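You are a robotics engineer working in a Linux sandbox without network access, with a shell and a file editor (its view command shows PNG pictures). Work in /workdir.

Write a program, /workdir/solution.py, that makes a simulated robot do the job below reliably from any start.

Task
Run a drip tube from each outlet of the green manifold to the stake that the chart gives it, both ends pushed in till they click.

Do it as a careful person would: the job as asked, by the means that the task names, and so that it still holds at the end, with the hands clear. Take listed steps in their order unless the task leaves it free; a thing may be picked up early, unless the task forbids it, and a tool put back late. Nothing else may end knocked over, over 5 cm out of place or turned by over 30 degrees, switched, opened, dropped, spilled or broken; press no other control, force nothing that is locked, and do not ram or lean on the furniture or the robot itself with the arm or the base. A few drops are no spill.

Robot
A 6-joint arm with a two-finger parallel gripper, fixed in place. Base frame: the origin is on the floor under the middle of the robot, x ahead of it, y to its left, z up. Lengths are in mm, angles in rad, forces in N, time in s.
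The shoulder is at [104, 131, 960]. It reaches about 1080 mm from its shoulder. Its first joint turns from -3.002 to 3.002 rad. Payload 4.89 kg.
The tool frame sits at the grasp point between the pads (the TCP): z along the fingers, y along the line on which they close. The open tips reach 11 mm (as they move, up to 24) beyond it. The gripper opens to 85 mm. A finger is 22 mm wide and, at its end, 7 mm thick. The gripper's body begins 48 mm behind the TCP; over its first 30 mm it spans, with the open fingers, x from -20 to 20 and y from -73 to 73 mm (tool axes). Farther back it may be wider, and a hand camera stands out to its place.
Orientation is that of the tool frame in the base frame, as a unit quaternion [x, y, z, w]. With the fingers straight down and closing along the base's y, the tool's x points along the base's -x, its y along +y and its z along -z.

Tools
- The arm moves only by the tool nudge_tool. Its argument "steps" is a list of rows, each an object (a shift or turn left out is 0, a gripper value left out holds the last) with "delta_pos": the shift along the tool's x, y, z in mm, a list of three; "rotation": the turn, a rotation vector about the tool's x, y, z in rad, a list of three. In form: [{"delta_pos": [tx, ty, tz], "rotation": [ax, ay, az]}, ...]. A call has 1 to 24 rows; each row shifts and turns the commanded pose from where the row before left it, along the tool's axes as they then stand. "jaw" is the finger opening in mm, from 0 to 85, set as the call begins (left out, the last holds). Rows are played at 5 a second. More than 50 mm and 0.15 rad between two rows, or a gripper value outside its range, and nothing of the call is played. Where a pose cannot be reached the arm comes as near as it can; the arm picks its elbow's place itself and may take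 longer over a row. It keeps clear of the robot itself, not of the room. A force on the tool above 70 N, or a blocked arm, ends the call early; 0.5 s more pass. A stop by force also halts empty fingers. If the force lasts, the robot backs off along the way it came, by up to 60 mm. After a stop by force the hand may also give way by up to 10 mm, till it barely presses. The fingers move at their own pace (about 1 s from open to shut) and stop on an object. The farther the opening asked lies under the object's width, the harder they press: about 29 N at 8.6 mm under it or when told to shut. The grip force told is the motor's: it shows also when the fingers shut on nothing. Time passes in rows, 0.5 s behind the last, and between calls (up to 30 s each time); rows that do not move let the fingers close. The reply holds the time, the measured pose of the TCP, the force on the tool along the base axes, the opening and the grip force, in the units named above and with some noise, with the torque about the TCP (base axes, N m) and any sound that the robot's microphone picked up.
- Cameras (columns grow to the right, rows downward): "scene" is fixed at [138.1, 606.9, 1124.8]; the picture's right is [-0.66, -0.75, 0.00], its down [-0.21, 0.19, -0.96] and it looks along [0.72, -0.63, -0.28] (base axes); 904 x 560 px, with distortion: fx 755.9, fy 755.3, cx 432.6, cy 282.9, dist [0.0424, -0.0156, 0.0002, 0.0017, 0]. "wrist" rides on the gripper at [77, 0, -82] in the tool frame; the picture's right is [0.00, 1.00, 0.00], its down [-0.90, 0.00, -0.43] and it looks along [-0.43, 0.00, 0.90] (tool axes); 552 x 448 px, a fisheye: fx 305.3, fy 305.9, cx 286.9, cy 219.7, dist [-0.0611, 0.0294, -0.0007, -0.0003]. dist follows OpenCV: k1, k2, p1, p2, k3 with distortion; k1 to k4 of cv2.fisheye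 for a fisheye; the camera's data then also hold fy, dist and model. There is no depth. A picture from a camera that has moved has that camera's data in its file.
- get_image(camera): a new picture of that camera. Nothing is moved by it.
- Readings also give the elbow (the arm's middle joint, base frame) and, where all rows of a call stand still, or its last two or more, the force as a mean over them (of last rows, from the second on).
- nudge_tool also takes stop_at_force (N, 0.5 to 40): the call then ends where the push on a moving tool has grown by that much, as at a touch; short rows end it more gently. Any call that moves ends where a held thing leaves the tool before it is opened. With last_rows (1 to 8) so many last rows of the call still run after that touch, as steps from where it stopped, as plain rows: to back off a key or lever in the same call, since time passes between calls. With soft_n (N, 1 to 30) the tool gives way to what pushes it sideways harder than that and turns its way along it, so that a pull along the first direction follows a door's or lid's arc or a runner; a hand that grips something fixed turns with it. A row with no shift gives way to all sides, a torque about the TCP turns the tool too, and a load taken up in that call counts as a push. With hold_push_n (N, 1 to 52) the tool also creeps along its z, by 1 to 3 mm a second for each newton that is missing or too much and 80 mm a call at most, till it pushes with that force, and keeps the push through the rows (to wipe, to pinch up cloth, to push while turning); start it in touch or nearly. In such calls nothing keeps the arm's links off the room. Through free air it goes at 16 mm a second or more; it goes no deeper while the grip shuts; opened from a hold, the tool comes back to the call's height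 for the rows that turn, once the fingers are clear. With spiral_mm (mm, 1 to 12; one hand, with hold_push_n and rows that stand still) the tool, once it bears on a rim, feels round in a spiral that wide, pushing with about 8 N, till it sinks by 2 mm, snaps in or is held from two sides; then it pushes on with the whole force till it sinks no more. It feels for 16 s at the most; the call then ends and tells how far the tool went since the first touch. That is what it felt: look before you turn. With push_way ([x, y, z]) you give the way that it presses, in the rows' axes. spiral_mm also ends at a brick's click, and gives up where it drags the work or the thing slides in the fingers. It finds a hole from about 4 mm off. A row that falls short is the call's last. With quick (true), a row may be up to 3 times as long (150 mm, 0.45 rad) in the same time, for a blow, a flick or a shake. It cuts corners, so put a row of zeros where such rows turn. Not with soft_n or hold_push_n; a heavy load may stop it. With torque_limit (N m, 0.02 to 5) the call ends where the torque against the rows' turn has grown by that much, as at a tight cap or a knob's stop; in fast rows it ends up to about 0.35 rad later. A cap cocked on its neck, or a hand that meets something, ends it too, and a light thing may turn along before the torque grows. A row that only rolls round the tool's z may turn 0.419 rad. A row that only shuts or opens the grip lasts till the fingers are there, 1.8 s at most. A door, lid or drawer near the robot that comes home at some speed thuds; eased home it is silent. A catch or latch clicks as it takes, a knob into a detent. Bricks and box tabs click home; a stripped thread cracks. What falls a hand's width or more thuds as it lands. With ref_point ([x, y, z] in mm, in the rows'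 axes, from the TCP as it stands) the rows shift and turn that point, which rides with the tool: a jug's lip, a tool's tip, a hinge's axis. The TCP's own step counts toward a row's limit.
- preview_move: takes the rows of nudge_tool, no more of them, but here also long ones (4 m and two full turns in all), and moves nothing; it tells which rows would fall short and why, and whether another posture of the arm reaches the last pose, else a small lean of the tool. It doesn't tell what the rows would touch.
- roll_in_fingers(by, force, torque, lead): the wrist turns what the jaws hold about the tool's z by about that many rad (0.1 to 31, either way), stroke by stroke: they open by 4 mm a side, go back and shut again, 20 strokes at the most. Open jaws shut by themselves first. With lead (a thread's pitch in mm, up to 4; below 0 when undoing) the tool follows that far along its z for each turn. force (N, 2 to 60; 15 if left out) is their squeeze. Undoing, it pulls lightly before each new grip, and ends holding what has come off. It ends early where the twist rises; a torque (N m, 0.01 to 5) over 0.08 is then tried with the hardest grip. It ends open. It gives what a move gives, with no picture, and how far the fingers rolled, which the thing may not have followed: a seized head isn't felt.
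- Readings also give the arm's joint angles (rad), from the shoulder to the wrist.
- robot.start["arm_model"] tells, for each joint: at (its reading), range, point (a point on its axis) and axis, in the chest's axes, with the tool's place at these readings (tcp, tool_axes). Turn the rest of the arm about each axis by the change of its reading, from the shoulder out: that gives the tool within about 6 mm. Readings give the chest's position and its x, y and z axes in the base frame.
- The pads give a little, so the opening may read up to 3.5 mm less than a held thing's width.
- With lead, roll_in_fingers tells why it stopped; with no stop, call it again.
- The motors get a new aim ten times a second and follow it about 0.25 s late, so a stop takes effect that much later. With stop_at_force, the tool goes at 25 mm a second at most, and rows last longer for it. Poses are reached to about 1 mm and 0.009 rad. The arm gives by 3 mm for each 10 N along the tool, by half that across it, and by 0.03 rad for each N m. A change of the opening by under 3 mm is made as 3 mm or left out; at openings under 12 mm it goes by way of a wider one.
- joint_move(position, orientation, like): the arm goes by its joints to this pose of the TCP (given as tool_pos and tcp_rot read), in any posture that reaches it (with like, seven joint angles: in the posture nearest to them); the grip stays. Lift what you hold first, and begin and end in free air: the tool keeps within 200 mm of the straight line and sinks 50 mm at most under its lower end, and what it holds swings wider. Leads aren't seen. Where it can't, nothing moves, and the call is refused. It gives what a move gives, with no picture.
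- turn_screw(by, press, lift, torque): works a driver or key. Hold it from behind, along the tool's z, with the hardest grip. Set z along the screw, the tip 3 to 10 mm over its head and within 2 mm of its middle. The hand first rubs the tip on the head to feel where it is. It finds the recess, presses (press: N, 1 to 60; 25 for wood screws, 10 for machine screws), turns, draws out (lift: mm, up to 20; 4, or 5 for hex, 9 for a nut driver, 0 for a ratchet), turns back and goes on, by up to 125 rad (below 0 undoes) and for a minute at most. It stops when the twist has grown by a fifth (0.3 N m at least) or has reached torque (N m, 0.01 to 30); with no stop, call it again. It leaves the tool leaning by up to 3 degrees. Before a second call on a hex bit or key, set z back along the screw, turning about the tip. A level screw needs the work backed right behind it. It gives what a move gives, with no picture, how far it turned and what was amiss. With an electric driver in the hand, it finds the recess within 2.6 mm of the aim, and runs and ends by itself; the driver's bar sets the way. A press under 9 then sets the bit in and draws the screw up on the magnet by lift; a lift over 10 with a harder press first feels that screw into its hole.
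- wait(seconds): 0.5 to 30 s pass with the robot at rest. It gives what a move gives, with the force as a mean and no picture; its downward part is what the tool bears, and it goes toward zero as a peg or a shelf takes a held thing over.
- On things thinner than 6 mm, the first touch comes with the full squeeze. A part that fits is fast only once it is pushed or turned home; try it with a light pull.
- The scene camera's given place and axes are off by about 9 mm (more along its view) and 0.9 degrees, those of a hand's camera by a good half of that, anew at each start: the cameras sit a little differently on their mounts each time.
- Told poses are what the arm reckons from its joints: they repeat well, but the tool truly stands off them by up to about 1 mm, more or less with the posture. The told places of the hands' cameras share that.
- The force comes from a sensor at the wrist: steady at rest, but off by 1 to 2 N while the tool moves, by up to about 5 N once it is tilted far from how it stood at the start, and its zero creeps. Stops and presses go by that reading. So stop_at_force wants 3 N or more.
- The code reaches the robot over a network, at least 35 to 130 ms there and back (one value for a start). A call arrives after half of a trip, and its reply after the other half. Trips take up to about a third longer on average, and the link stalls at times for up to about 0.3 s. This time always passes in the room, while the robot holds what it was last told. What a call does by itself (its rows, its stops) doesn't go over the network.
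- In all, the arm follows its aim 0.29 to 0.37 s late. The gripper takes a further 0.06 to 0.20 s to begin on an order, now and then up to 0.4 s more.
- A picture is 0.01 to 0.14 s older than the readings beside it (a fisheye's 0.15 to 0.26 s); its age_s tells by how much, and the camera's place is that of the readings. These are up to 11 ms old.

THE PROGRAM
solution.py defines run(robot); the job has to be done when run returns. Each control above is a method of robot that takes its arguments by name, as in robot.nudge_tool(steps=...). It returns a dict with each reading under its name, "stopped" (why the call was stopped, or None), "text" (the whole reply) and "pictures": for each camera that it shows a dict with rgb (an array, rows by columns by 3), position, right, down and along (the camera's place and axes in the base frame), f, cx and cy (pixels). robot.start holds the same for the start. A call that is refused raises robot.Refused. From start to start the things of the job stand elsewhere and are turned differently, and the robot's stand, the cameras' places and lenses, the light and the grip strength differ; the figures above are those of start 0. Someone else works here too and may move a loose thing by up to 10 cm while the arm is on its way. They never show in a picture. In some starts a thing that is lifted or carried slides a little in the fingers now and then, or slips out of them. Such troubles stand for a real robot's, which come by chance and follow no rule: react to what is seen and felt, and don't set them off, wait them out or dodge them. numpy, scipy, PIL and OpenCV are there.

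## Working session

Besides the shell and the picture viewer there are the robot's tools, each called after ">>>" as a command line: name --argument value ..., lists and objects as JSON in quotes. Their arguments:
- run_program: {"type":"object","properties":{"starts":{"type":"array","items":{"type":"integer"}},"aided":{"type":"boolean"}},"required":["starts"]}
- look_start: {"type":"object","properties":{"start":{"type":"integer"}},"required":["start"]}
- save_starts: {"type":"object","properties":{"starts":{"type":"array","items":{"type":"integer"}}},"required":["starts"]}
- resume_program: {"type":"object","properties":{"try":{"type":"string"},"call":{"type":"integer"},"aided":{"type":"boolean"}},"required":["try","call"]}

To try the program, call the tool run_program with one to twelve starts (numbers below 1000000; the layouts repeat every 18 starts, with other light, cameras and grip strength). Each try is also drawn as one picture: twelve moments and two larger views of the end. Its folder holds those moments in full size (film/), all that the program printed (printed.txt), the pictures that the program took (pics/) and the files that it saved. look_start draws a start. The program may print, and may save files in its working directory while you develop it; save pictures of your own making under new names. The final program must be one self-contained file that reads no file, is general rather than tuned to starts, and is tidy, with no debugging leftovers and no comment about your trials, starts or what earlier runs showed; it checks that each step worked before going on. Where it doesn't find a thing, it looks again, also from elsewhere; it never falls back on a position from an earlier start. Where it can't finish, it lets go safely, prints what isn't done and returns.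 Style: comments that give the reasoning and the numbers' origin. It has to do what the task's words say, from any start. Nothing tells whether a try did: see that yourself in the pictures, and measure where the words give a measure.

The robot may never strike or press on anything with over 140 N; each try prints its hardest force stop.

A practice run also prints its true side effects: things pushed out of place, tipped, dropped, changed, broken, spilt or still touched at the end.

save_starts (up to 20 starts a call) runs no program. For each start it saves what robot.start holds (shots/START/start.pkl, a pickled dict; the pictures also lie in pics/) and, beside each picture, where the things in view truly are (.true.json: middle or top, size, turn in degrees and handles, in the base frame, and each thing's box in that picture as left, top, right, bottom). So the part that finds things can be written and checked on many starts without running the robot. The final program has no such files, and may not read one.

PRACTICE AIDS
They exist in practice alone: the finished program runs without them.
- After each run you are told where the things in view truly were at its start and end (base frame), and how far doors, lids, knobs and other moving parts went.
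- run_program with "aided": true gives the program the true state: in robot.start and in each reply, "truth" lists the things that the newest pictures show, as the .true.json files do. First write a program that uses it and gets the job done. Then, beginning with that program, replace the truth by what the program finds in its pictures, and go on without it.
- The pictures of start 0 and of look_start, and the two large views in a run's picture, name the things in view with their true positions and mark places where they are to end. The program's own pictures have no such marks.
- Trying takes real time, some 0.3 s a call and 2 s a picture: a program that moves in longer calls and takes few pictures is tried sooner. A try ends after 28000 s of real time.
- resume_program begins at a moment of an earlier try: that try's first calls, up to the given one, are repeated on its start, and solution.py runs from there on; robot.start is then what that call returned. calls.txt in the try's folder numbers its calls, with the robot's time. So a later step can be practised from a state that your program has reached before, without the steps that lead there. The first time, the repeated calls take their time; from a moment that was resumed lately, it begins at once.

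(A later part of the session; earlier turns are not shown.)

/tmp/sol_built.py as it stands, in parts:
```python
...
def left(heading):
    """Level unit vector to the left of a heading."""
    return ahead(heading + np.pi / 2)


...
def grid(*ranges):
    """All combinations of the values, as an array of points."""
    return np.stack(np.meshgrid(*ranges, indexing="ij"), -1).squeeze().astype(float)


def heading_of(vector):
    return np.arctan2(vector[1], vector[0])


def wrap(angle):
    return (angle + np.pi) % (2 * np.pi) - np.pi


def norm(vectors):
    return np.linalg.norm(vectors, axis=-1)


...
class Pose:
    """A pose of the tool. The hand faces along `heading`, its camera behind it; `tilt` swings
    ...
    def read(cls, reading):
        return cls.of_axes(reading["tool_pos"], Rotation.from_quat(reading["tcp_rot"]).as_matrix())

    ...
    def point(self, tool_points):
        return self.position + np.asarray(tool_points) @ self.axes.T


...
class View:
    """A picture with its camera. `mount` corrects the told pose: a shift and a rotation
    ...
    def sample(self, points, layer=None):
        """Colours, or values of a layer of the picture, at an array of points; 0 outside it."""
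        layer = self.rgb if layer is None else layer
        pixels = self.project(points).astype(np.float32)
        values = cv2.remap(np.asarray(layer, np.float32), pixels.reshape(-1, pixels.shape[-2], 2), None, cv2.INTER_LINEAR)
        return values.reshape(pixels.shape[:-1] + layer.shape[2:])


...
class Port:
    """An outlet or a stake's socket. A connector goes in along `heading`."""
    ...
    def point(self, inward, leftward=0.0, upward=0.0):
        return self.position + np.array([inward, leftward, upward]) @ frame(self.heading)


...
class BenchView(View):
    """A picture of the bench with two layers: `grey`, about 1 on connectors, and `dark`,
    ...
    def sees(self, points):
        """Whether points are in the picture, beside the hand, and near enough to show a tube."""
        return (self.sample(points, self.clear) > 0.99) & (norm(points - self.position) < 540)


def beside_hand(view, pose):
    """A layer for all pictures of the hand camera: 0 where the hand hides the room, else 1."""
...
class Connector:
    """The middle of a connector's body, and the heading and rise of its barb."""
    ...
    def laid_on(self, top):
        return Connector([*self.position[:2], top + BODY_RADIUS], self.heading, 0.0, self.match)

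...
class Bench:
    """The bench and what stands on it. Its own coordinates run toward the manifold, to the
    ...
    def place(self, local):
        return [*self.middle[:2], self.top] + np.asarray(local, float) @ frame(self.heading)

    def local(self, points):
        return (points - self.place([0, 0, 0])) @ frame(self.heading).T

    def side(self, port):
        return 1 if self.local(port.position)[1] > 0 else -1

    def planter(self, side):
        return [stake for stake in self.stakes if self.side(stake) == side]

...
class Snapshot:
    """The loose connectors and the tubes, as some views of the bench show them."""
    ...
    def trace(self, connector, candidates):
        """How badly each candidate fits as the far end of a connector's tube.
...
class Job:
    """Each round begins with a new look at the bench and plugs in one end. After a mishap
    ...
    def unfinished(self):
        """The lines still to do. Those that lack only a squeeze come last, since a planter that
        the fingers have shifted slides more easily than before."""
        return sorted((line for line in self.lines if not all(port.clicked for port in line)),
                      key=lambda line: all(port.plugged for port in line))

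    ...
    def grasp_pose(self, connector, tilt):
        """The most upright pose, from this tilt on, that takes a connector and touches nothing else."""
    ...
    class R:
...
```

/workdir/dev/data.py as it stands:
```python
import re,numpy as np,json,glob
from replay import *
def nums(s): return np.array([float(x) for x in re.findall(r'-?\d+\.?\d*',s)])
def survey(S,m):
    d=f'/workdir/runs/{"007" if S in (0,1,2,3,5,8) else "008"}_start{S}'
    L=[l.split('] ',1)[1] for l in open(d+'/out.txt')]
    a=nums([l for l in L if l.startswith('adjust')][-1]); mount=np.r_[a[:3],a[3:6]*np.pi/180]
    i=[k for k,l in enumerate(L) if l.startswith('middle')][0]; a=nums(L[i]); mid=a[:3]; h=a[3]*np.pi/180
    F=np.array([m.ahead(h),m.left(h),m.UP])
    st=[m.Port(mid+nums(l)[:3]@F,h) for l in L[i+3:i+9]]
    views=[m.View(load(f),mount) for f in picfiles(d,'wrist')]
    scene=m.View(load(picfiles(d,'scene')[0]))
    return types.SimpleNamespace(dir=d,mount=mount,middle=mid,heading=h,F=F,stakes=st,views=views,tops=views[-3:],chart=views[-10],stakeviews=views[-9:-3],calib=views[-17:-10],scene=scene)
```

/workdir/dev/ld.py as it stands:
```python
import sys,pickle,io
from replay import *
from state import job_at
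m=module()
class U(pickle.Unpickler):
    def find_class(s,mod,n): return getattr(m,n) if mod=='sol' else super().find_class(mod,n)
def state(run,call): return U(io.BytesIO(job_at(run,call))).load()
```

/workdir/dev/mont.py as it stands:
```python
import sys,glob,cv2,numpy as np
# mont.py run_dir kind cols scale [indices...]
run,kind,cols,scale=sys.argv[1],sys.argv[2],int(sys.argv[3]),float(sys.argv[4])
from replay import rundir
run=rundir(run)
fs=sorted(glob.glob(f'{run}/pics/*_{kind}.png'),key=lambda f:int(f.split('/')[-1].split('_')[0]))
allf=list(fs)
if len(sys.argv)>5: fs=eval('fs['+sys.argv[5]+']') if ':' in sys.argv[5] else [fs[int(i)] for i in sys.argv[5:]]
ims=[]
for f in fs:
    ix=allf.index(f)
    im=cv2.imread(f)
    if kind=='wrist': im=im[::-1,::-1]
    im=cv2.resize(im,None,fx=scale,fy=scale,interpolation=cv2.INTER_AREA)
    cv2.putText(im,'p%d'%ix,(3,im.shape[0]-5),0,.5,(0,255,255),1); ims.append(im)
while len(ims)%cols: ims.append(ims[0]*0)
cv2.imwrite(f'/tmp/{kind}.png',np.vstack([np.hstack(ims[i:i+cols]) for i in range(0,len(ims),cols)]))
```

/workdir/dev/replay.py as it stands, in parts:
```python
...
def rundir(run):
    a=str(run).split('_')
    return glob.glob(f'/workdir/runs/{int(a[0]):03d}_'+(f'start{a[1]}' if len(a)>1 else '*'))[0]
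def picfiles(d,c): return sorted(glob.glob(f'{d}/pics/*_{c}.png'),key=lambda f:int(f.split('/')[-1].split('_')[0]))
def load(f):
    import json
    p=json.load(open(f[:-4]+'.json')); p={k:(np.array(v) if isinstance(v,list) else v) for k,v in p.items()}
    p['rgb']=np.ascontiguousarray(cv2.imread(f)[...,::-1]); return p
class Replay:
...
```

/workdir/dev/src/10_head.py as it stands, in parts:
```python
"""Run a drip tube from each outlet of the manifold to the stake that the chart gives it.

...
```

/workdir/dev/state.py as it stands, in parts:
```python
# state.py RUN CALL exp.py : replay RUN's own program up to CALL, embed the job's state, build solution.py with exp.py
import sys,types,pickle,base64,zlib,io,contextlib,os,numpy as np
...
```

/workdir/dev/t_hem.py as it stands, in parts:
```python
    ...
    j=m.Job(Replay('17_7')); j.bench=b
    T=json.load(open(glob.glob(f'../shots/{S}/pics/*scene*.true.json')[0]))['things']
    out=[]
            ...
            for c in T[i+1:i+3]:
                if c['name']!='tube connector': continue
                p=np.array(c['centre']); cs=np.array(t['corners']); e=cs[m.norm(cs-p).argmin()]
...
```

View /tmp/wrist.png

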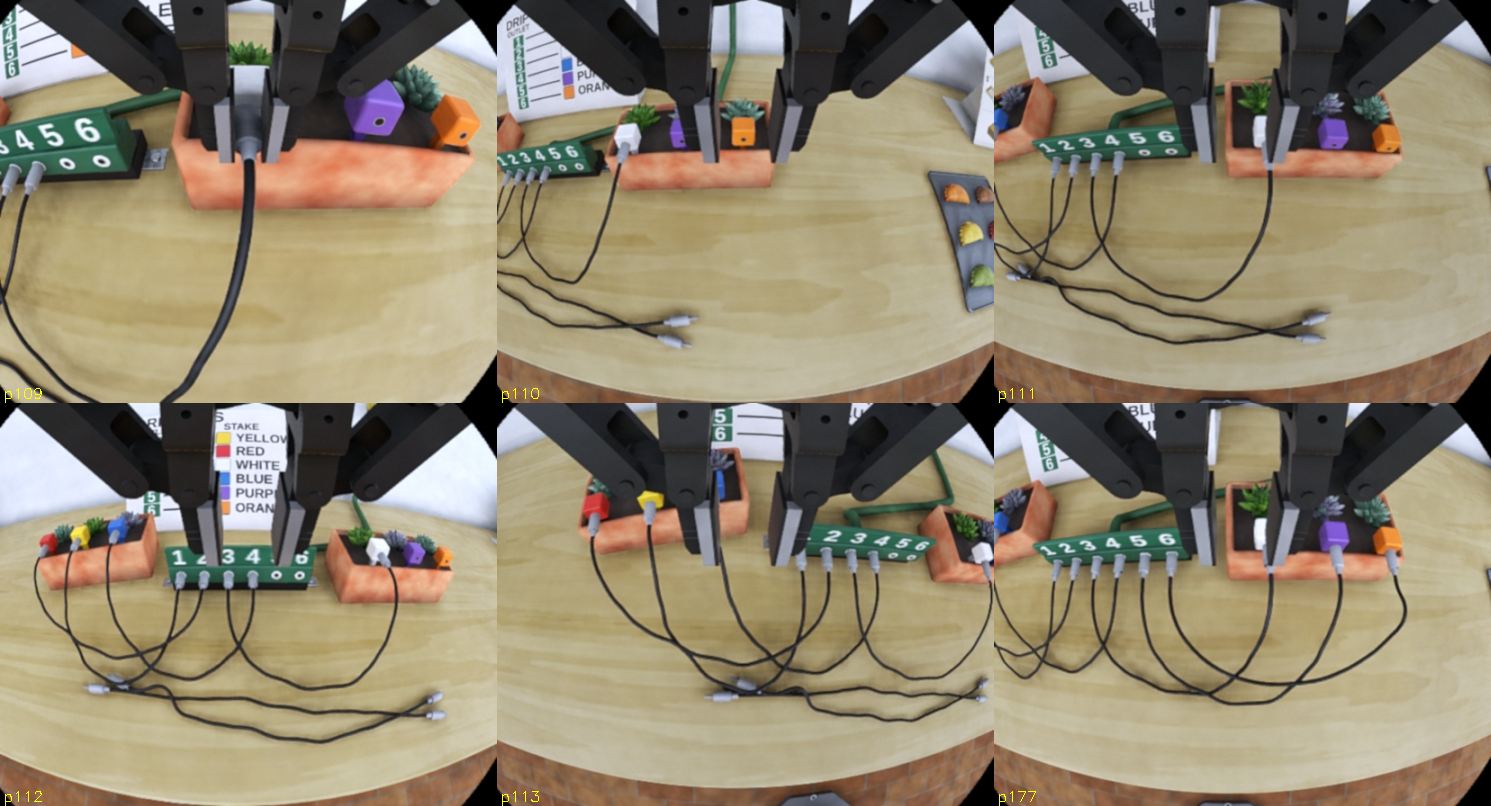

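View /workdir/runs/033_start5/film/11_1527s.png

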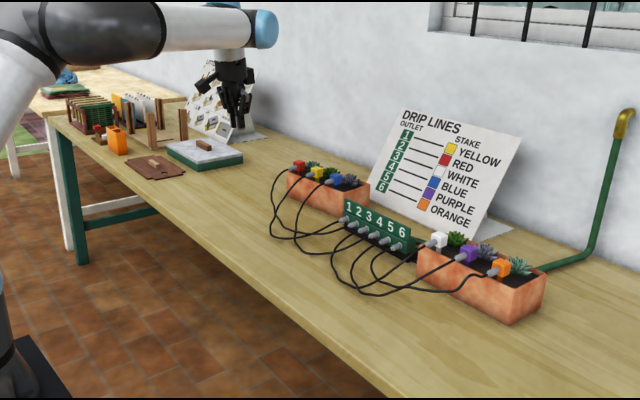

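```bash
cd /workdir/dev; for s in 0 4 13 5; do ls -l --time-style=full-iso /workdir/runs/033_start$s/solution.py /workdir/runs/033_start$s/film.png /workdir/runs/033_start$s/log.pkl | awk '{print $7,$9}'; ls -l --time-style=full-iso -t /workdir/runs/033_start$s/pics | awk '{print $7,$9}' | sed -n '2p;$p'; done; cat rec.py; python3 mont.py 33_4 wrist 3 0.9 158 159 160 166 167 168
```

```text
00:00:00.000000000 /workdir/runs/033_start0/film.png
13:55:59.618957275 /workdir/runs/033_start0/log.pkl
13:07:55.585362364 /workdir/runs/033_start0/solution.py
00:00:00.000000000 000_scene.json
00:00:00.000000000 714_wrist.png
00:00:00.000000000 /workdir/runs/033_start4/film.png
14:51:09.355078243 /workdir/runs/033_start4/log.pkl
13:07:53.804129980 /workdir/runs/033_start4/solution.py
00:00:00.000000000 000_scene.json
00:00:00.000000000 999_wrist.png
00:00:00.000000000 /workdir/runs/033_start13/film.png
14:03:00.442972656 /workdir/runs/033_start13/log.pkl
13:07:55.586599764 /workdir/runs/033_start13/solution.py
00:00:00.000000000 000_scene.json
00:00:00.000000000 725_wrist.png
00:00:00.000000000 /workdir/runs/033_start5/film.png
14:01:52.594970176 /workdir/runs/033_start5/log.pkl
13:07:57.443599693 /workdir/runs/033_start5/solution.py
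00:00:00.000000000 000_scene.json
00:00:00.000000000 736_wrist.png

# ---- development wrapper
robot_job = []
_run = run
def run(robot):
    import pickle, builtins, traceback
    if getattr(robot, '__dict__', {}).get('replay'): return _run(robot)
    log = []; out = open('out.txt', 'w'); now=[0,0]
    def strip(r): return {k: (v if k != 'pictures' else {c: {a: b for a, b in p.items() if a != 'rgb'} for c, p in v.items()}) for k, v in r.items()}
    class R:
        start = robot.start; Refused = robot.Refused
        def __getattr__(s, name):
            def f(**k):
                r = getattr(robot, name)(**k); log.append((name, k, strip(r)))
                now[0]=r.get('time',now[0]); now[1]+=name=='get_image' and k['camera']=='wrist'
                return r
            return f
    def p(*a, **k): builtins.print(f'[c{len(log)} p{now[1]} {now[0]:.0f}s]', *a, file=out, flush=True)
    globals()['print'] = p
    np.set_printoptions(precision=2, suppress=True, linewidth=200, legacy='1.25')
    try: _run(R())
    except Exception: out.write(traceback.format_exc()); builtins.print('EXCEPTION')
    finally:
        pickle.dump((strip(robot.start), log), open('log.pkl', 'wb')); out.close()
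```

View /tmp/wrist.png

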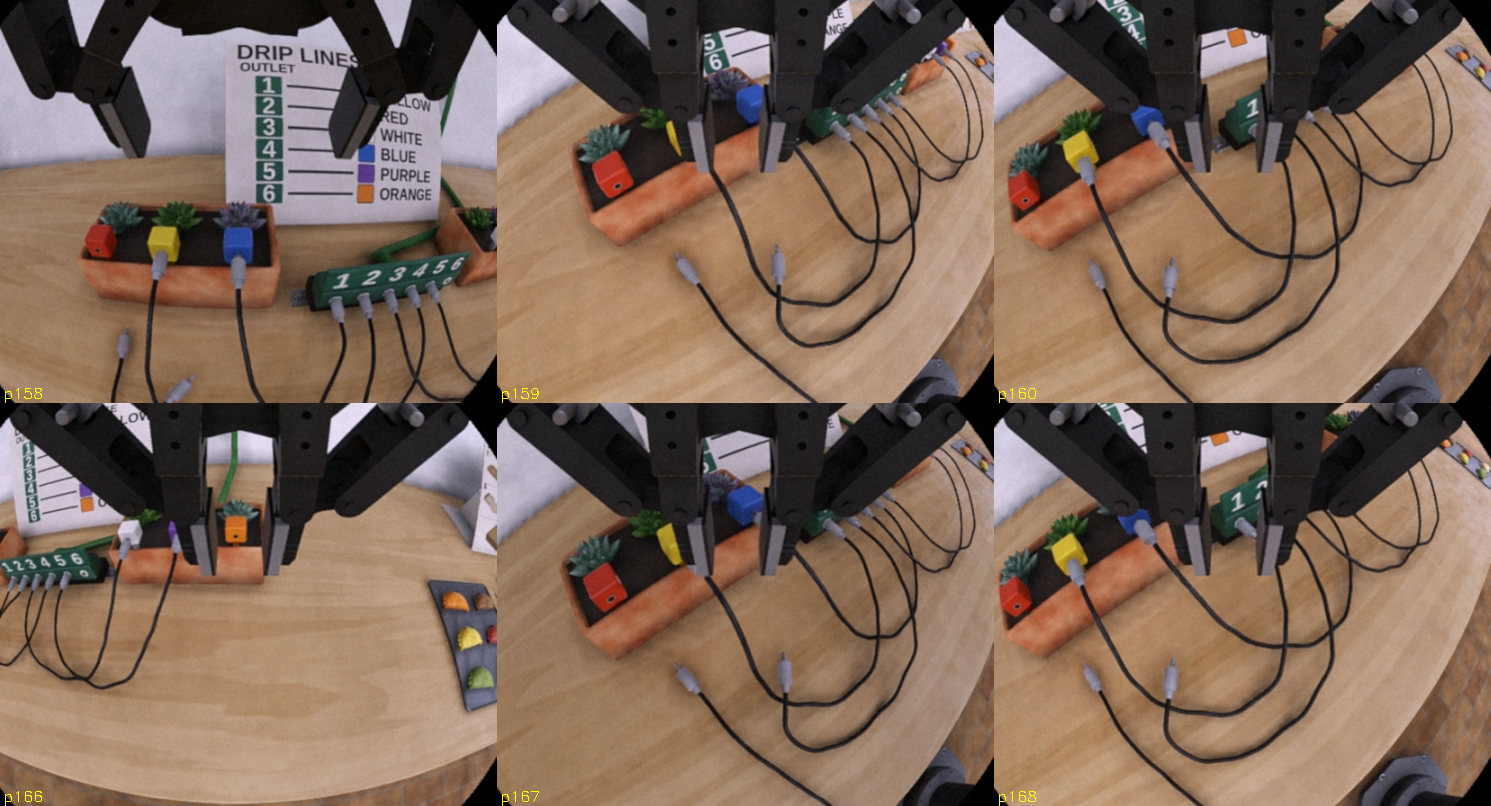

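```bash
cd /workdir/runs; for d in 007_* 008_* ; do echo $d $(stat -c %y $d/solution.py | cut -c12-19) $(stat -c %y $d/out.txt | cut -c12-19); done; ls | cut -c1-3 | uniq -c | tr '\n' ' '; for d in 017_* 024_* 025_* 026_* 027_* 028_*; do echo $d $(stat -c %y $d/solution.py | cut -c12-19) $(stat -c %y $d/out.txt | cut -c12-19) $(tail -1 $d/out.txt | cut -c1-22); done; nproc; free -g; cd ../dev; python3 mont.py 33_4 wrist 3 0.9 161 169 178; grep -n "p16[01] \|p16[89] " /workdir/runs/033_start4/out.txt
```

```text
007_start0 07:13:13 07:14:12
007_start1 07:14:00 07:15:03
007_start2 07:14:01 07:15:03
007_start3 07:13:49 07:14:55
007_start4 07:13:25 07:14:05
007_start5 07:14:02 07:15:08
007_start6 07:14:30 07:15:27
007_start7 07:13:25 07:14:09
007_start8 07:13:25 07:14:42
008_start10 07:17:08 07:18:16
008_start11 07:17:05 07:18:06
008_start12 07:17:52 07:19:02
008_start13 07:18:29 07:19:32
008_start14 07:16:59 07:18:05
008_start15 07:18:35 07:19:36
008_start16 07:18:36 07:19:36
008_start17 07:17:50 07:18:59
008_start4 07:17:50 07:18:59
008_start6 07:17:49 07:18:59
008_start7 07:18:29 07:19:31
008_start9 07:17:05 07:18:10
      1 002       1 003       1 004       1 005       3 006       9 007      12 008       1 009       2 010       4 011       1 012       1 013       1 014       1 015       1 016       6 017       1 018       4 019       1 020       1 021       1 022       1 023       1 024       1 025       1 026       1 027       1 028       1 029       1 030       1 031       1 032       4 033 017_start0 09:30:45 10:32:22 [c971 p382 2393s] Not
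017_start11 09:31:14 10:57:42 [c1302 p400 2981s] Not
017_start17 09:30:45 10:17:21 [c583 p148 1320s] All
017_start2 09:31:14 10:53:40 [c971 p394 2972s] Not
017_start4 09:30:44 10:20:43 [c849 p309 1824s] Not
017_start7 09:30:45 10:20:19 [c700 p181 1555s] All
024_start11 11:57:29 12:07:07 [c67 p5 465s] conn [ 9
025_start11 12:08:06 12:12:25 [c58 p11 388s] 23.8 ()
026_start11 12:13:17 12:17:02 [c49 p9 375s] 11.0 ()
027_start4 12:18:59 12:27:10 [c29 p0 290s] 1.0:0.7
028_start11 12:39:51 12:46:29 [c75 p15 436s] False T
2
               total        used        free      shared  buff/cache   available
Mem:               3           0           3           0           0           3
Swap:              0           0           0
115:[c615 p160 1399s] inspect [-93.64 255.04  27.61] -15.0 0.97 [ 0.15  0.3  -0.26]
116:[c622 p161 1411s] take False 0.0 [ 2.12 -0.   -0.3 ] tilt 23 roll 0 collar -13.0
117:[c622 p161 1411s] Setback on the line from outlet 2: the fingers did not close on the connector alone.
120:[c639 p168 1444s] inspect [-99.32 253.31  23.76] -11.7 0.96 [ 0.41 -0.12 -0.17]
121:[c646 p169 1456s] take False 0.0 [ 0.91 -0.   -0.15] tilt 23 roll 0 collar -27.25
122:[c646 p169 1456s] Setback on the line from outlet 2: the fingers did not close on the connector alone.
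```

View /tmp/wrist.png

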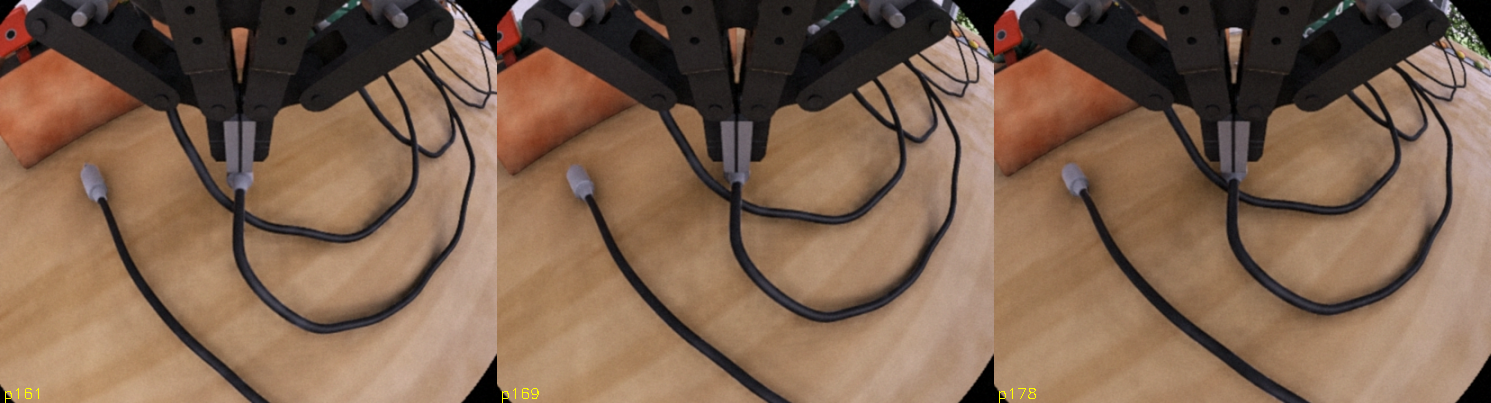

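```bash
cd /workdir/dev; cat plog.py; for s in 0 4 13 5; do echo == $s; grep -h " take " /workdir/runs/033_start$s/out.txt | sed -E 's/.*take (True|False) ([0-9.]+) \[ *([-0-9.]+) +[-0-9.]+ +([-0-9.]+) *\] tilt ([-0-9]+) roll ([-0-9]+) collar (.*)/\2,\3,\4,t\5,c\7/' | tr '\n' ' '; echo; done; python3 - <<'E'
import re
for s in (0,4,13,5):
    L=open(f'/workdir/runs/033_start{s}/out.txt').read().split('\n')
    for i,l in enumerate(L):
        if '  log' in l and 'stake' in L[i+1]:
            lg=eval(l.split('log',1)[1].split('#')[0])
            print(s,'snap' in L[i+1],' '.join(f"{r[2]}{'t' if r[1] else ''}:{r[5]:.0f}" for r in lg if r[2]>1))
        if '] planter' in l: print('    ',l.split('] ',1)[1])
E
```

```text
import sys,re
from replay import rundir
for r in sys.argv[1:]:
    name=None; n=0
    for l in open(rundir(r)+'/out.txt'):
        if 'before' in l: name=l.split('] ')[0]+'] '+' '.join(l.split('] ')[1].split()[1:6])
        if '  log' in l:
            L=eval(l.split('log',1)[1].split('#')[0])
            print(r,name[:40],' '.join(f"{e[2]:.0f}:{e[5]:.0f}{'t' if e[1] else ''}" for e in L)); n+=1
            if n>15: break
        if 'pushed' in l or 'Trying' in l and n<16: print('      ',l.split('] ',1)[1].strip()[:70])
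== 0
12.8,-0.34,0.98,t4,c-19.75 12.8,-0.88,1.09,t5,c-19.75 12.8,0.54,0.98,t4,c-19.25 12.8,0.38,0.93,t12,c-20.0 12.8,-0.72,0.96,t4,c-18.75 12.8,-0.85,1.34,t22,c-19.75 12.8,1.1,1.05,t4,c-19.5 12.8,0.22,0.95,t4,c-19.25 12.8,-0.06,1.31,t4,c-19.0 12.8,-0.58,1.05,t4,c-19.75 12.8,-0.16,1.03,t4,c-19.5 4.3,-0.36,11.54,t4,c-17.75 4.1,2.04,8.07,t34,c-19.0 12.5,-1.09,5.79,t4,c-18.25 
== 4
12.2,-0.34,6.96,t4,c-21.0 12.9,0.32,1.09,t4,c-18.75 12.9,-0.48,-0.02,t7,c-21.25 12.9,0.57,1.01,t4,c-19.0 12.9,-0.84,1.11,t13,c-19.5 12.9,-0.8,1.24,t4,c-20.0 12.9,-0.19,-0.16,t22,c-22.75 12.9,0.34,1.03,t4,c-19.5 12.9,0.49,0.93,t4,c-19.5 12.9,-0.28,1.39,t4,c-19.75 12.9,0.95,1.07,t4,c-19.5 12.9,-0.18,0.21,t24,c-23.5 0.0,2.12,-0.3,t23,c-13.0 0.0,0.91,-0.15,t23,c-27.25 0.0,0.64,-0.17,t23,c-25.75 11.9,1.29,-0.35,t22,c-25.25 12.9,-0.44,0.74,t22,c-22.0 12.9,0.17,0.47,t14,c-22.25 12.9,-0.83,0.37,t24,c-23.0 12.9,1.28,0.15,t32,c-24.5 12.2,0.87,0.44,t24,c-24.25 11.9,1.29,3.06,t35,c-26.25 12.9,1.66,0.75,t23,c-16.75 12.9,1.29,0.08,t25,c-22.75 12.9,0.12,0.55,t24,c-23.5 12.9,-0.31,0.41,t24,c-23.75 12.9,0.96,0.17,t24,c-22.0 12.9,0.59,0.35,t24,c-23.25 12.9,0.98,-0.2,t24,c-23.0 12.9,0.61,0.5,t24,c-23.0 
== 13
12.4,-0.48,5.37,t4,c-19.75 12.8,0.28,0.52,t4,c-18.25 12.8,0.89,0.54,t4,c-19.5 12.8,-0.29,3.18,t4,c-19.0 12.8,1.51,0.52,t4,c-19.25 12.8,-0.81,0.97,t4,c-19.5 12.8,1.51,0.61,t4,c-19.5 12.8,-0.92,0.69,t3,c-20.0 12.8,-1.74,0.63,t4,c-20.0 12.8,-0.63,0.87,t4,c-19.5 12.8,-1.64,0.62,t4,c-20.25 
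== 5
12.7,-0.48,4.5,t4,c-19.75 12.7,-0.26,0.73,t4,c-19.75 12.7,0.85,0.56,t12,c-19.25 12.7,0.12,-0.1,t4,c-19.75 12.7,-0.14,0.21,t18,c-22.0 12.7,0.71,0.57,t4,c-19.5 12.7,1.01,0.58,t26,c-19.0 12.7,-0.52,0.65,t4,c-19.25 12.7,-1.42,0.61,t4,c-19.75 0.0,-0.58,11.49,t4,c-19.25 0.0,0.18,11.09,t4,c-20.5 12.7,1.3,4.23,t5,c-19.5 12.7,1.7,0.55,t4,c-19.75 12.7,-1.33,0.89,t3,c-19.75 12.7,-1.86,0.81,t3,c-21.0 12.7,-0.86,0.53,t4,c-20.25 
     planter [-0.5-0.4j -0.5-0.6j -0.2-0.2j] 0.1
0 True 1.3:0 4.2:2 5.0:3 7.5:4 7.7:4 8.2:6 9.0:7 9.3:8 12.5t:0
     planter [-0.3+0.2j -0.2-0.1j] -0.1
0 True 2.0:-0 4.0:1 5.3:2 7.6:3 8.5:4 9.3:6 9.4:7 12.6t:0 12.8:7 14.5t:3
     planter [0.6+0.4j] 0.0
0 True 1.5:0 4.1:1 5.4:3 7.6:2 8.9:6 9.3:7 9.9:8 12.9t:-0
     planter [0.3-0.2j 0.5-0.3j 0.5-0.6j] 0.1
0 True 1.9:0 3.6:2 5.8:3 6.7:5 7.2:6 7.7:8 10.1t:3 10.2:6 11.0:8 12.4t:4
     planter [-0.5+0.3j -0.7+0.3j] -0.2
0 True 2.1:0 3.3:1 5.0:4 6.4:2 7.9:5 8.4:6 8.9:8 11.7t:0 11.9:6
     planter [-27.5-16.1j] 0.0
     planter [ 0.1-0.j  -0. -0.j  -0. -0.1j] -0.0
4 False 2.0:1 3.2:4 3.7:4 4.2:5 5.9:5 6.3:8 7.1t:9 7.6t:8 7.8t:8 8.0t:11 8.2t:9 8.9t:11 9.0t:10 9.1t:10
     planter [0.8-0.5j 0.4-0.4j] 0.3
4 True 1.8:1 3.3:3 4.1:6 4.6:7 6.1:6 6.6:6 6.8:8 8.2t:7 8.6t:7 8.6:10 10.1t:7 12.2t:3
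     planter [-0.1+0.3j] 0.0
4 False 1.5:0 3.3:2 4.7:5 6.3:5 6.7:8 7.3t:6 7.3:9 8.0t:9 8.2t:8 8.5t:10 8.8t:10 9.0t:10 9.1t:10 9.3t:10
     planter [-0. -0.2j -0.1-0.j   0. +0.j ] 0.0
4 False 1.7:1 3.0:5 3.5:6 3.7:7 5.9:6 6.2:7 7.0t:7 7.3t:7 7.4:11 8.3t:7 8.2:10 9.1t:10 9.2t:7 9.6t:8 10.1t:11 10.5t:7
     planter [1.4+1.5j 0.5+1.5j] -0.7
4 True 1.9:0 3.7:2 6.1:3 7.4:6 8.2:7 8.6:9 11.0t:2 10.9:5 12.2:6
     planter [0.9+0.2j] 0.0
     planter [0.4-0.1j] 0.0
4 False 1.5:1 3.0:3 4.2:4 4.9:5 6.3:4 6.3:7 6.4:8 7.7t:8 8.1t:8 8.1t:10 8.3t:7 8.9t:10 8.9t:10 9.1t:11 9.1t:8
     planter [1.+0.6j] 0.0
4 False 1.8:1 1.8:7 1.9t:8 2.2t:10 2.7t:10 3.0t:9 4.3t:5 5.7:5 6.4:6 6.9:8 8.6t:6 8.6:10 9.1t:8 9.7t:8 10.2t:10 10.4t:10 10.9t:8 11.4t:10
     planter [3.9+1.j] 0.0
4 True 1.5:1 3.5:4 4.2:5 5.5:4 5.9:5 6.5:8 7.7t:6 7.8:9 8.8t:9 10.9t:3 10.9:6 10.9:8 12.5t:6
     planter [-0. -0.j  -0.1+0.2j  0. +0.j ] 0.0
13 False 1.5:0 2.7:4 3.2:6 3.7:7 4.1:8 6.5t:2 6.6:10 7.6t:6 7.6:10 8.7t:9 9.6t:9 9.9t:6 9.9:11 10.7t:9 11.8t:9 12.5t:9 12.7t:9
     planter [3.8-0.j  2.4-0.9j] 1.4
13 True 1.5:0 2.6:3 3.9:7 6.1:5 6.2:6 6.5:9 7.7t:6 7.7:11 9.1t:6 9.1:8 9.7t:8 11.6t:4 11.7:8 13.5t:4
     planter [0.1+0.2j] 0.0
13 True 2.1:1 3.2:3 3.9:5 4.3:6 6.0:6 6.3:8 7.5t:4 7.6:8 8.8t:5 8.7:8 10.5t:4 10.5:8 12.6t:4
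     planter [-0. -0.j  -0.1+0.1j -0.3+0.1j] -0.1
13 False 1.6:0 3.0:4 3.5:5 4.1:8 5.1t:5 5.1:6 6.6:7 7.0:11 7.9t:7 8.7t:7 8.7:8 9.9t:8 10.8t:8 11.4t:8 12.0t:9 12.4t:9 13.2t:8
     planter [ 1.3+4.3j -0.4+3.1j] -1.7
13 False 3.0:5 3.6:7 3.9:8 6.1t:3 6.2:3 6.4:10 7.2t:7 7.2:9 8.3t:11 8.7t:8 8.9t:8 9.3t:12 9.5t:9 10.1t:9 11.2t:7
     planter [ 0.1+0.2j  0. +0.5j -0.1-0.3j] -0.1
5 True 1.9:-1 3.5:2 5.9:3 6.7:4 6.9:5 7.2:6 8.1:7 10.2t:2 10.2:7 11.1:10 12.9t:5
     planter [ 0.-0.4j -0.-0.3j] 0.1
5 True 2.3:1 3.3:2 5.7:2 6.7:5 7.2:6 8.2:8 10.6t:-0 11.1:6 12.4:6
     planter [0.-0.1j] 0.0
5 True 1.6:0 3.2:2 5.6:2 6.8:5 7.3:6 7.5:7 8.5:9 10.8t:-1 11.8:5
     planter [0.2-0.1j 0.3+0.j  0.1+0.1j] -0.0
5 True 2.0:1 3.8:3 5.4:4 6.3:5 6.5:5 7.5:7 8.4:8 10.4t:0
     planter [0.2-0.1j 0.1-0.2j] -0.1
5 True 1.9:2 3.2:4 3.6:5 5.4:3 5.8:5 6.1:6 6.8:7 7.8t:5 7.8:8 11.2t:2
     planter [-0.7-0.j] 0.0
5 True 1.4:1 3.8:3 4.4:4 6.0:5 6.1:5 7.0:6 7.5:8 9.2t:4 9.2:6 9.2:8 12.2t:4
```

```bash
cd /workdir/dev; cat > t_edf.py <<'E'
from ld import *
import data,json,itertools
rng=np.random.default_rng(0)
def covers(b,line,p,margin=40):
    a,c=(b.local(q.point(-30))[:2] for q in line); half=abs(a[1]-c[1])/2
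    reach=np.sqrt(max(180**2-half**2,60**2)); d=p[:2]-(a+c)/2
    return np.hypot(min(d[0],0)/(reach+margin),0)**3+abs(d[1]/(half+margin))**3<1
for S in range(18):
    d=data.survey(S,m); outs=[m.Port(d.middle+m.left(d.heading)*36*(2.5-k),d.heading) for k in range(6)]
    b=m.Bench(outs); b.stakes=d.stakes; b.edge=-330
    for st in b.stakes:
        row=sorted((s.position for s in b.planter(b.side(st))),key=lambda p:b.local(p)[1]); st.heading=m.heading_of(row[-1]-row[0])-np.pi/2
    j=m.Job(Replay('17_7')); j.bench=b
    T=json.load(open(glob.glob(f'../shots/{S}/pics/*scene*.true.json')[0]))['things']
    tubes=[]
    for i,t in enumerate(T):
        if t['name']=='drip tube':
            row=[]
            for c in T[i+1:i+3]:
                if c['name']!='tube connector': continue
                p=np.array(c['centre']); cs=np.array(t['corners']); e=cs[m.norm(cs-p).argmin()]
                con=m.Connector(p,m.heading_of(p-e)).laid_on(b.top)
                if j.grasp_pose(con,0): row.append(b.local(p))
            tubes.append(row)
    res={1:[], -1:[]}
    for k in range(30):
        lines=list(zip(outs,[b.stakes[i] for i in rng.permutation(6)]))
        for first in (1,-1):
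            L=sorted(lines,key=lambda l:(-first*b.side(l[1]),abs(b.local(l[1].position)[1])))
            dl=sorted(max([next((i for i,l in enumerate(L) if covers(b,l,p)),6) for p in t]+[0]) for t in tubes)
            res[first].append((max(0,max(i-x for i,x in enumerate(dl))),dl))
    print(S,len(tubes),[(round(np.mean([r[0] for r in res[f]]),2),res[f][0][1]) for f in (1,-1)],round(np.mean([min(a[0],c[0]) for a,c in zip(res[1],res[-1])]),2),[round(b.local(s.position)[1]) for s in b.stakes])
print(T[[t['name'] for t in T].index('drip tube')])
E
python3 t_edf.py
```

```text
0 6 [(0.0, [0, 4, 6, 6, 6, 6]), (0.0, [0, 3, 6, 6, 6, 6])] 0.0 [334, 262, 191, -194, -265, -337]
1 6 [(0.0, [0, 3, 5, 6, 6, 6]), (0.0, [0, 3, 4, 6, 6, 6])] 0.0 [339, 267, 196, -196, -268, -340]
2 6 [(0.0, [0, 3, 3, 5, 6, 6]), (0.0, [0, 3, 4, 4, 6, 6])] 0.0 [333, 261, 190, -200, -271, -343]
3 6 [(0.0, [0, 3, 4, 5, 6, 6]), (0.0, [0, 3, 3, 5, 6, 6])] 0.0 [342, 270, 198, -183, -255, -327]
4 6 [(0.0, [0, 1, 4, 6, 6, 6]), (0.0, [0, 3, 4, 6, 6, 6])] 0.0 [342, 270, 198, -192, -265, -337]
5 6 [(0.0, [0, 3, 6, 6, 6, 6]), (0.0, [0, 3, 6, 6, 6, 6])] 0.0 [340, 269, 197, -202, -274, -346]
6 6 [(0.0, [0, 3, 3, 5, 6, 6]), (0.0, [0, 3, 4, 5, 6, 6])] 0.0 [340, 268, 196, -180, -252, -324]
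7 6 [(0.0, [0, 4, 6, 6, 6, 6]), (0.0, [0, 3, 6, 6, 6, 6])] 0.0 [343, 272, 200, -185, -257, -329]
8 6 [(0.0, [0, 3, 4, 5, 6, 6]), (0.0, [0, 2, 3, 5, 6, 6])] 0.0 [338, 266, 194, -196, -268, -340]
9 6 [(0.0, [0, 3, 4, 5, 6, 6]), (0.0, [0, 3, 3, 4, 6, 6])] 0.0 [339, 267, 195, -177, -249, -321]
10 6 [(0.0, [0, 3, 5, 6, 6, 6]), (1.0, [0, 0, 3, 6, 6, 6])] 0.0 [342, 270, 198, -193, -266, -338]
11 6 [(0.0, [0, 3, 4, 6, 6, 6]), (0.0, [0, 3, 4, 6, 6, 6])] 0.0 [336, 264, 193, -190, -262, -334]
12 6 [(1.0, [0, 0, 3, 5, 6, 6]), (0.0, [0, 3, 3, 4, 6, 6])] 0.0 [335, 265, 194, -193, -265, -337]
13 6 [(1.0, [0, 0, 3, 4, 6, 6]), (0.07, [0, 3, 3, 5, 6, 6])] 0.07 [341, 270, 198, -199, -270, -342]
14 6 [(0.0, [0, 3, 4, 6, 6, 6]), (0.0, [0, 3, 4, 6, 6, 6])] 0.0 [329, 258, 187, -188, -260, -331]
15 6 [(0.0, [0, 3, 5, 6, 6, 6]), (0.0, [0, 3, 5, 6, 6, 6])] 0.0 [339, 268, 197, -186, -257, -329]
16 6 [(0.0, [0, 5, 5, 6, 6, 6]), (0.0, [0, 3, 3, 6, 6, 6])] 0.0 [337, 265, 193, -194, -266, -338]
17 6 [(0.0, [0, 4, 6, 6, 6, 6]), (0.0, [0, 1, 6, 6, 6, 6])] 0.0 [322, 250, 178, -193, -265, -337]
{'name': 'drip tube', 'centre': [742.0, 141.0, 744.0], 'corners': [[796.0, -64.0, 746.0], [692.0, 347.0, 746.0], [692.0, 347.0, 746.0], [796.0, -64.0, 746.0]], 'top_z': 747.0, 'box': [231, 331, 406, 509]}
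```

```bash
cd /workdir/dev; cat t_choose.py; ls /tmp/state_*; cp -r src src_033
```

```text
from t_map import *
for run in sys.argv[1:]:
    for k,(p,b,views) in enumerate(maps(run)):
        if k not in (0,1,4,6): continue
        t=time.time(); b.find_edge(views); j=m.Job(Replay(run)); j.bench=j.eyes.bench=b; j.snapshot=m.Snapshot(b,views)
        if k==1: j.far_end(b.outlets[0]); continue
        c,f=j.choose_tube(); t1=time.time()
        print(run,p,b.local(j.open_spot(c).position),[b.local(j.landing_spot(b.outlets[i],s).position).round()[:2] for i,s in ((3,1),(2,-1))],t1-t,time.time()-t1)
        if k==0:
            print([round(j.tilt_for(q.point(-5),q.heading,(-.21,.21))/m.DEG) for q in b.outlets+b.stakes])
            print([(*b.local(c.position)[:2].round(),(lambda p:p and (round(p.tilt/m.DEG),round(p.roll/m.DEG)))(j.grasp_pose(c,0))) for c in j.snapshot.loose])
/tmp/state_17_0_108.pkl
/tmp/state_17_11_130.pkl
/tmp/state_17_11_221.pkl
/tmp/state_17_17_560.pkl
/tmp/state_17_4_106.pkl
/tmp/state_17_4_460.pkl
/tmp/state_17_7_680.pkl
/tmp/state_28_11_42.pkl
```

```bash
cd /workdir/dev; cat > snap.py <<'E'
from ld import *
import re,copy,time,cv2
def jobs(run,only=None):
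    """yield (call, picture count, job) at each 'map' line of a run, with the current code"""
    d=rundir(run); L=open(d+'/out.txt').read().split('\n')
    c0=int(re.match(r'\[c(\d+)',[l for l in L if '] map' in l][0])[1])
    st=state(run,c0); R=Replay(run); j=m.Job(R); j.bench=j.eyes.bench=b=st['job']['bench']; j.lines=st['job']['lines']; j.eyes.mount=mount=st['mount']
    files=picfiles(d,'wrist'); reads=[R.start]+[r for n,k,r in R.log if n=='get_image' and k['camera']=='wrist']
    allr=[R.start]+[r for n,k,r in R.log if 'wrist' in r['pictures']]; idx=[[i for i,a in enumerate(allr) if a is r][0] for r in reads]
    wood=b.place(m.grid(range(-290,-40,10),range(-550,550,10),0))
    def view(p):
        pic=load(files[idx[p]])
        if j.eyes.clear is None: j.eyes.clear=m.beside_hand(m.View(pic,mount),m.Pose.read(reads[p]))
        return m.BenchView(pic,mount,wood,j.eyes.clear)
    j.view=view; k=-1
    for l in L:
        for port in b.outlets+b.stakes:
            if '] pushed '+port.name in l: port.plugged=True; port.clicked='snap' in l
            if 'come out of '+port.name in l: port.plugged=port.clicked=False
        if '] map' in l:
            k+=1; c,p=map(int,re.match(r'\[c(\d+) p(\d+)',l).groups())
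            if only is None or only(k,c,j):
                j.snapshot=m.Snapshot(b,[view(q) for q in range(p-4,p+1)]); yield c,p,j
def loc(j,c): return c and (*j.bench.local(c.position).round().astype(int),round(m.wrap(c.heading-j.bench.heading)/m.DEG))
def ortho(j,scale=1.5):
    b=j.bench; P=b.place(m.grid(np.arange(110,-380,-1/scale),np.arange(500,-500,-1/scale),2.5)); V=j.snapshot.views
    w=np.array([v.sees(P)*1e3-m.norm(P-v.position) for v in V]).argmax(0)
    im=np.take_along_axis(np.array([v.sample(P) for v in V]),w[None,...,None],0)[0].astype(np.uint8)[...,::-1].copy()
    px=lambda p:tuple(((np.array([500,110])-b.local(p)[[1,0]])*scale).round().astype(int).tolist())
    return im,px
E
cat > t_pair.py <<'E'
from snap import *
for run in sys.argv[1:]:
    for c,p,j in jobs(run,lambda k,c,j:c<620 and not any(q.plugged for q in j.unfinished()[0])):
        L=j.snapshot.loose; M=np.array([j.snapshot.trace(x,L) for x in L]); S=np.minimum(M,M.T); np.fill_diagonal(S,1e3)
        print(run,c,len(L),[(loc(j,x),round(x.match,2),loc(j,L[S[i].argmin()])[:2],round(S[i].min())) for i,x in enumerate(L) if S[i].min()>8],S.min(1).round().astype(int))
E
(python3 t_pair.py 33_0 33_4 > /tmp/a.txt 2>&1 & python3 t_pair.py 33_5 33_13 >/tmp/b.txt 2>&1; wait); cat /tmp/a.txt /tmp/b.txt
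```

```text
Traceback (most recent call last):
  File "/workdir/dev/t_pair.py", line 3, in <module>
    for c,p,j in jobs(run,lambda k,c,j:c<620 and not any(q.plugged for q in j.unfinished()[0])):
                 ~~~~^^^^^^^^^^^^^^^^^^^^^^^^^^^^^^^^^^^^^^^^^^^^^^^^^^^^^^^^^^^^^^^^^^^^^^^^^^
  File "/workdir/dev/snap.py", line 23, in jobs
    j.snapshot=m.Snapshot(b,[view(q) for q in range(p-4,p+1)]); yield c,p,j
                             ~~~~^^^
  File "/workdir/dev/snap.py", line 13, in view
    if j.eyes.clear is None: j.eyes.clear=m.beside_hand(m.View(pic,mount),m.Pose.read(reads[p]))
                                                                          ~~~~~~~~~~~^^^^^^^^^^
  File "/tmp/sol_built.py", line 100, in read
    return cls.of_axes(reading["tool_pos"], Rotation.from_quat(reading["tcp_rot"]).as_matrix())
                       ~~~~~~~^^^^^^^^^^^^
KeyError: 'tool_pos'
Traceback (most recent call last):
  File "/workdir/dev/t_pair.py", line 3, in <module>
    for c,p,j in jobs(run,lambda k,c,j:c<620 and not any(q.plugged for q in j.unfinished()[0])):
                 ~~~~^^^^^^^^^^^^^^^^^^^^^^^^^^^^^^^^^^^^^^^^^^^^^^^^^^^^^^^^^^^^^^^^^^^^^^^^^^
  File "/workdir/dev/snap.py", line 23, in jobs
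    j.snapshot=m.Snapshot(b,[view(q) for q in range(p-4,p+1)]); yield c,p,j
                             ~~~~^^^
  File "/workdir/dev/snap.py", line 13, in view
    if j.eyes.clear is None: j.eyes.clear=m.beside_hand(m.View(pic,mount),m.Pose.read(reads[p]))
                                                                          ~~~~~~~~~~~^^^^^^^^^^
  File "/tmp/sol_built.py", line 100, in read
    return cls.of_axes(reading["tool_pos"], Rotation.from_quat(reading["tcp_rot"]).as_matrix())
                       ~~~~~~~^^^^^^^^^^^^
KeyError: 'tool_pos'
```

```bash
cd /workdir/dev; python3 - <<'E'
s=open('snap.py').read()
s=s.replace("m.Pose.read(reads[p])","m.Pose.read([R.log[i-1][2] for i,e in enumerate(R.log) if e[2] is reads[p]][0])")
open('snap.py','w').write(s)
E
(python3 t_pair.py 33_0 33_4 > /tmp/a.txt 2>&1 & python3 t_pair.py 33_5 33_13 >/tmp/b.txt 2>&1; wait); cat /tmp/a.txt /tmp/b.txt
```

```text
33_0 45 12 [] [3 2 3 3 2 2 3 2 2 2 2 2]
33_0 135 10 [] [1 3 1 2 1 2 1 2 2 3]
33_0 226 8 [] [1 1 1 2 1 2 2 2]
33_0 313 6 [] [2 2 2 2 2 2]
33_0 403 4 [] [2 2 2 2]
33_0 492 2 [] [2 2]
33_0 511 3 [((-507, 223, -313, -140), 0.76, (-507, 223), 1000)] [   2    2 1000]
33_0 540 2 [] [2 2]
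33_0 554 2 [] [2 2]
33_0 568 2 [] [2 2]
33_0 592 2 [] [2 2]
33_0 616 2 [] [2 2]
33_4 45 12 [] [3 2 3 2 3 3 3 2 3 3 2 3]
33_4 72 12 [] [3 2 2 3 3 3 3 3 3 3 3 3]
33_4 171 9 [] [6 3 3 3 2 2 2 3 2]
33_4 265 6 [] [2 2 2 2 2 2]
33_4 363 5 [((10, 325, -8, 39), 0.9, (-237, 166), 92)] [ 2  2  2  2 92]
33_4 464 4 [((-41, 328, 6, 7), 0.94, (-9, 91), 100), ((-9, 91, 45, 7), 0.75, (-41, 328), 100)] [  2   2 100 100]
33_4 554 1 [((-42, 328, 6, 6), 0.94, (-42, 328), 1000)] [1000]
33_4 585 2 [((-43, 329, 6, 6), 0.94, (-43, 329), 1000), ((-93, 258, 24, -11), 0.77, (-93, 258), 1000)] [1000 1000]
33_5 45 15 [((-69, 5, 6, 69), 0.79, (-148, 375), 14), ((-49, 76, 6, -99), 0.65, (-69, -239), 66)] [ 5  3  4  3  5  5  4  4  5  3  4  4 14  7 66]
33_5 72 14 [((-53, 73, 6, -95), 0.7, (-49, 92), 27), ((-49, 92, 6, 73), 0.64, (-53, 73), 27)] [ 6  3  4  5  4  5  4  4  3  6  4  4 27 27]
33_5 163 10 [] [5 3 4 4 4 5 3 3 3 3]
33_5 252 10 [((-74, 134, 6, 132), 0.64, (-147, -180), 150), ((-132, 21, 14, 131), 0.56, (-179, 189), 22)] [  3   3   4   4   4   4   4   5 150  22]
33_5 340 6 [] [4 4 4 4 4 5]
33_5 426 4 [] [4 4 4 5]
33_5 450 4 [] [4 4 4 5]
33_5 474 5 [((-11, 302, 6, 72), 0.66, (-166, 159), 292)] [  4   4   4   5 292]
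33_5 501 5 [((-2, 228, 6, -168), 0.63, (-180, 153), 662)] [  4   4   4   6 662]
33_5 591 3 [((-48, -242, 6, -4), 0.57, (-177, 146), 358)] [  6   6 358]
33_13 45 12 [] [2 2 2 2 2 2 2 2 1 2 1 2]
33_13 72 12 [] [2 1 1 1 1 2 1 1 2 1 1 2]
33_13 175 10 [] [2 2 2 2 2 2 2 2 2 2]
33_13 273 8 [] [2 2 1 1 2 2 2 2]
33_13 368 6 [] [2 1 1 2 2 2]
33_13 471 4 [] [2 1 2 1]
33_13 572 2 [] [2 2]
33_13 586 2 [] [2 2]
33_13 600 2 [] [2 2]
33_13 614 3 [((-33, -226, 6, 169), 0.58, (-25, 93), 116)] [  2   2 116]
```

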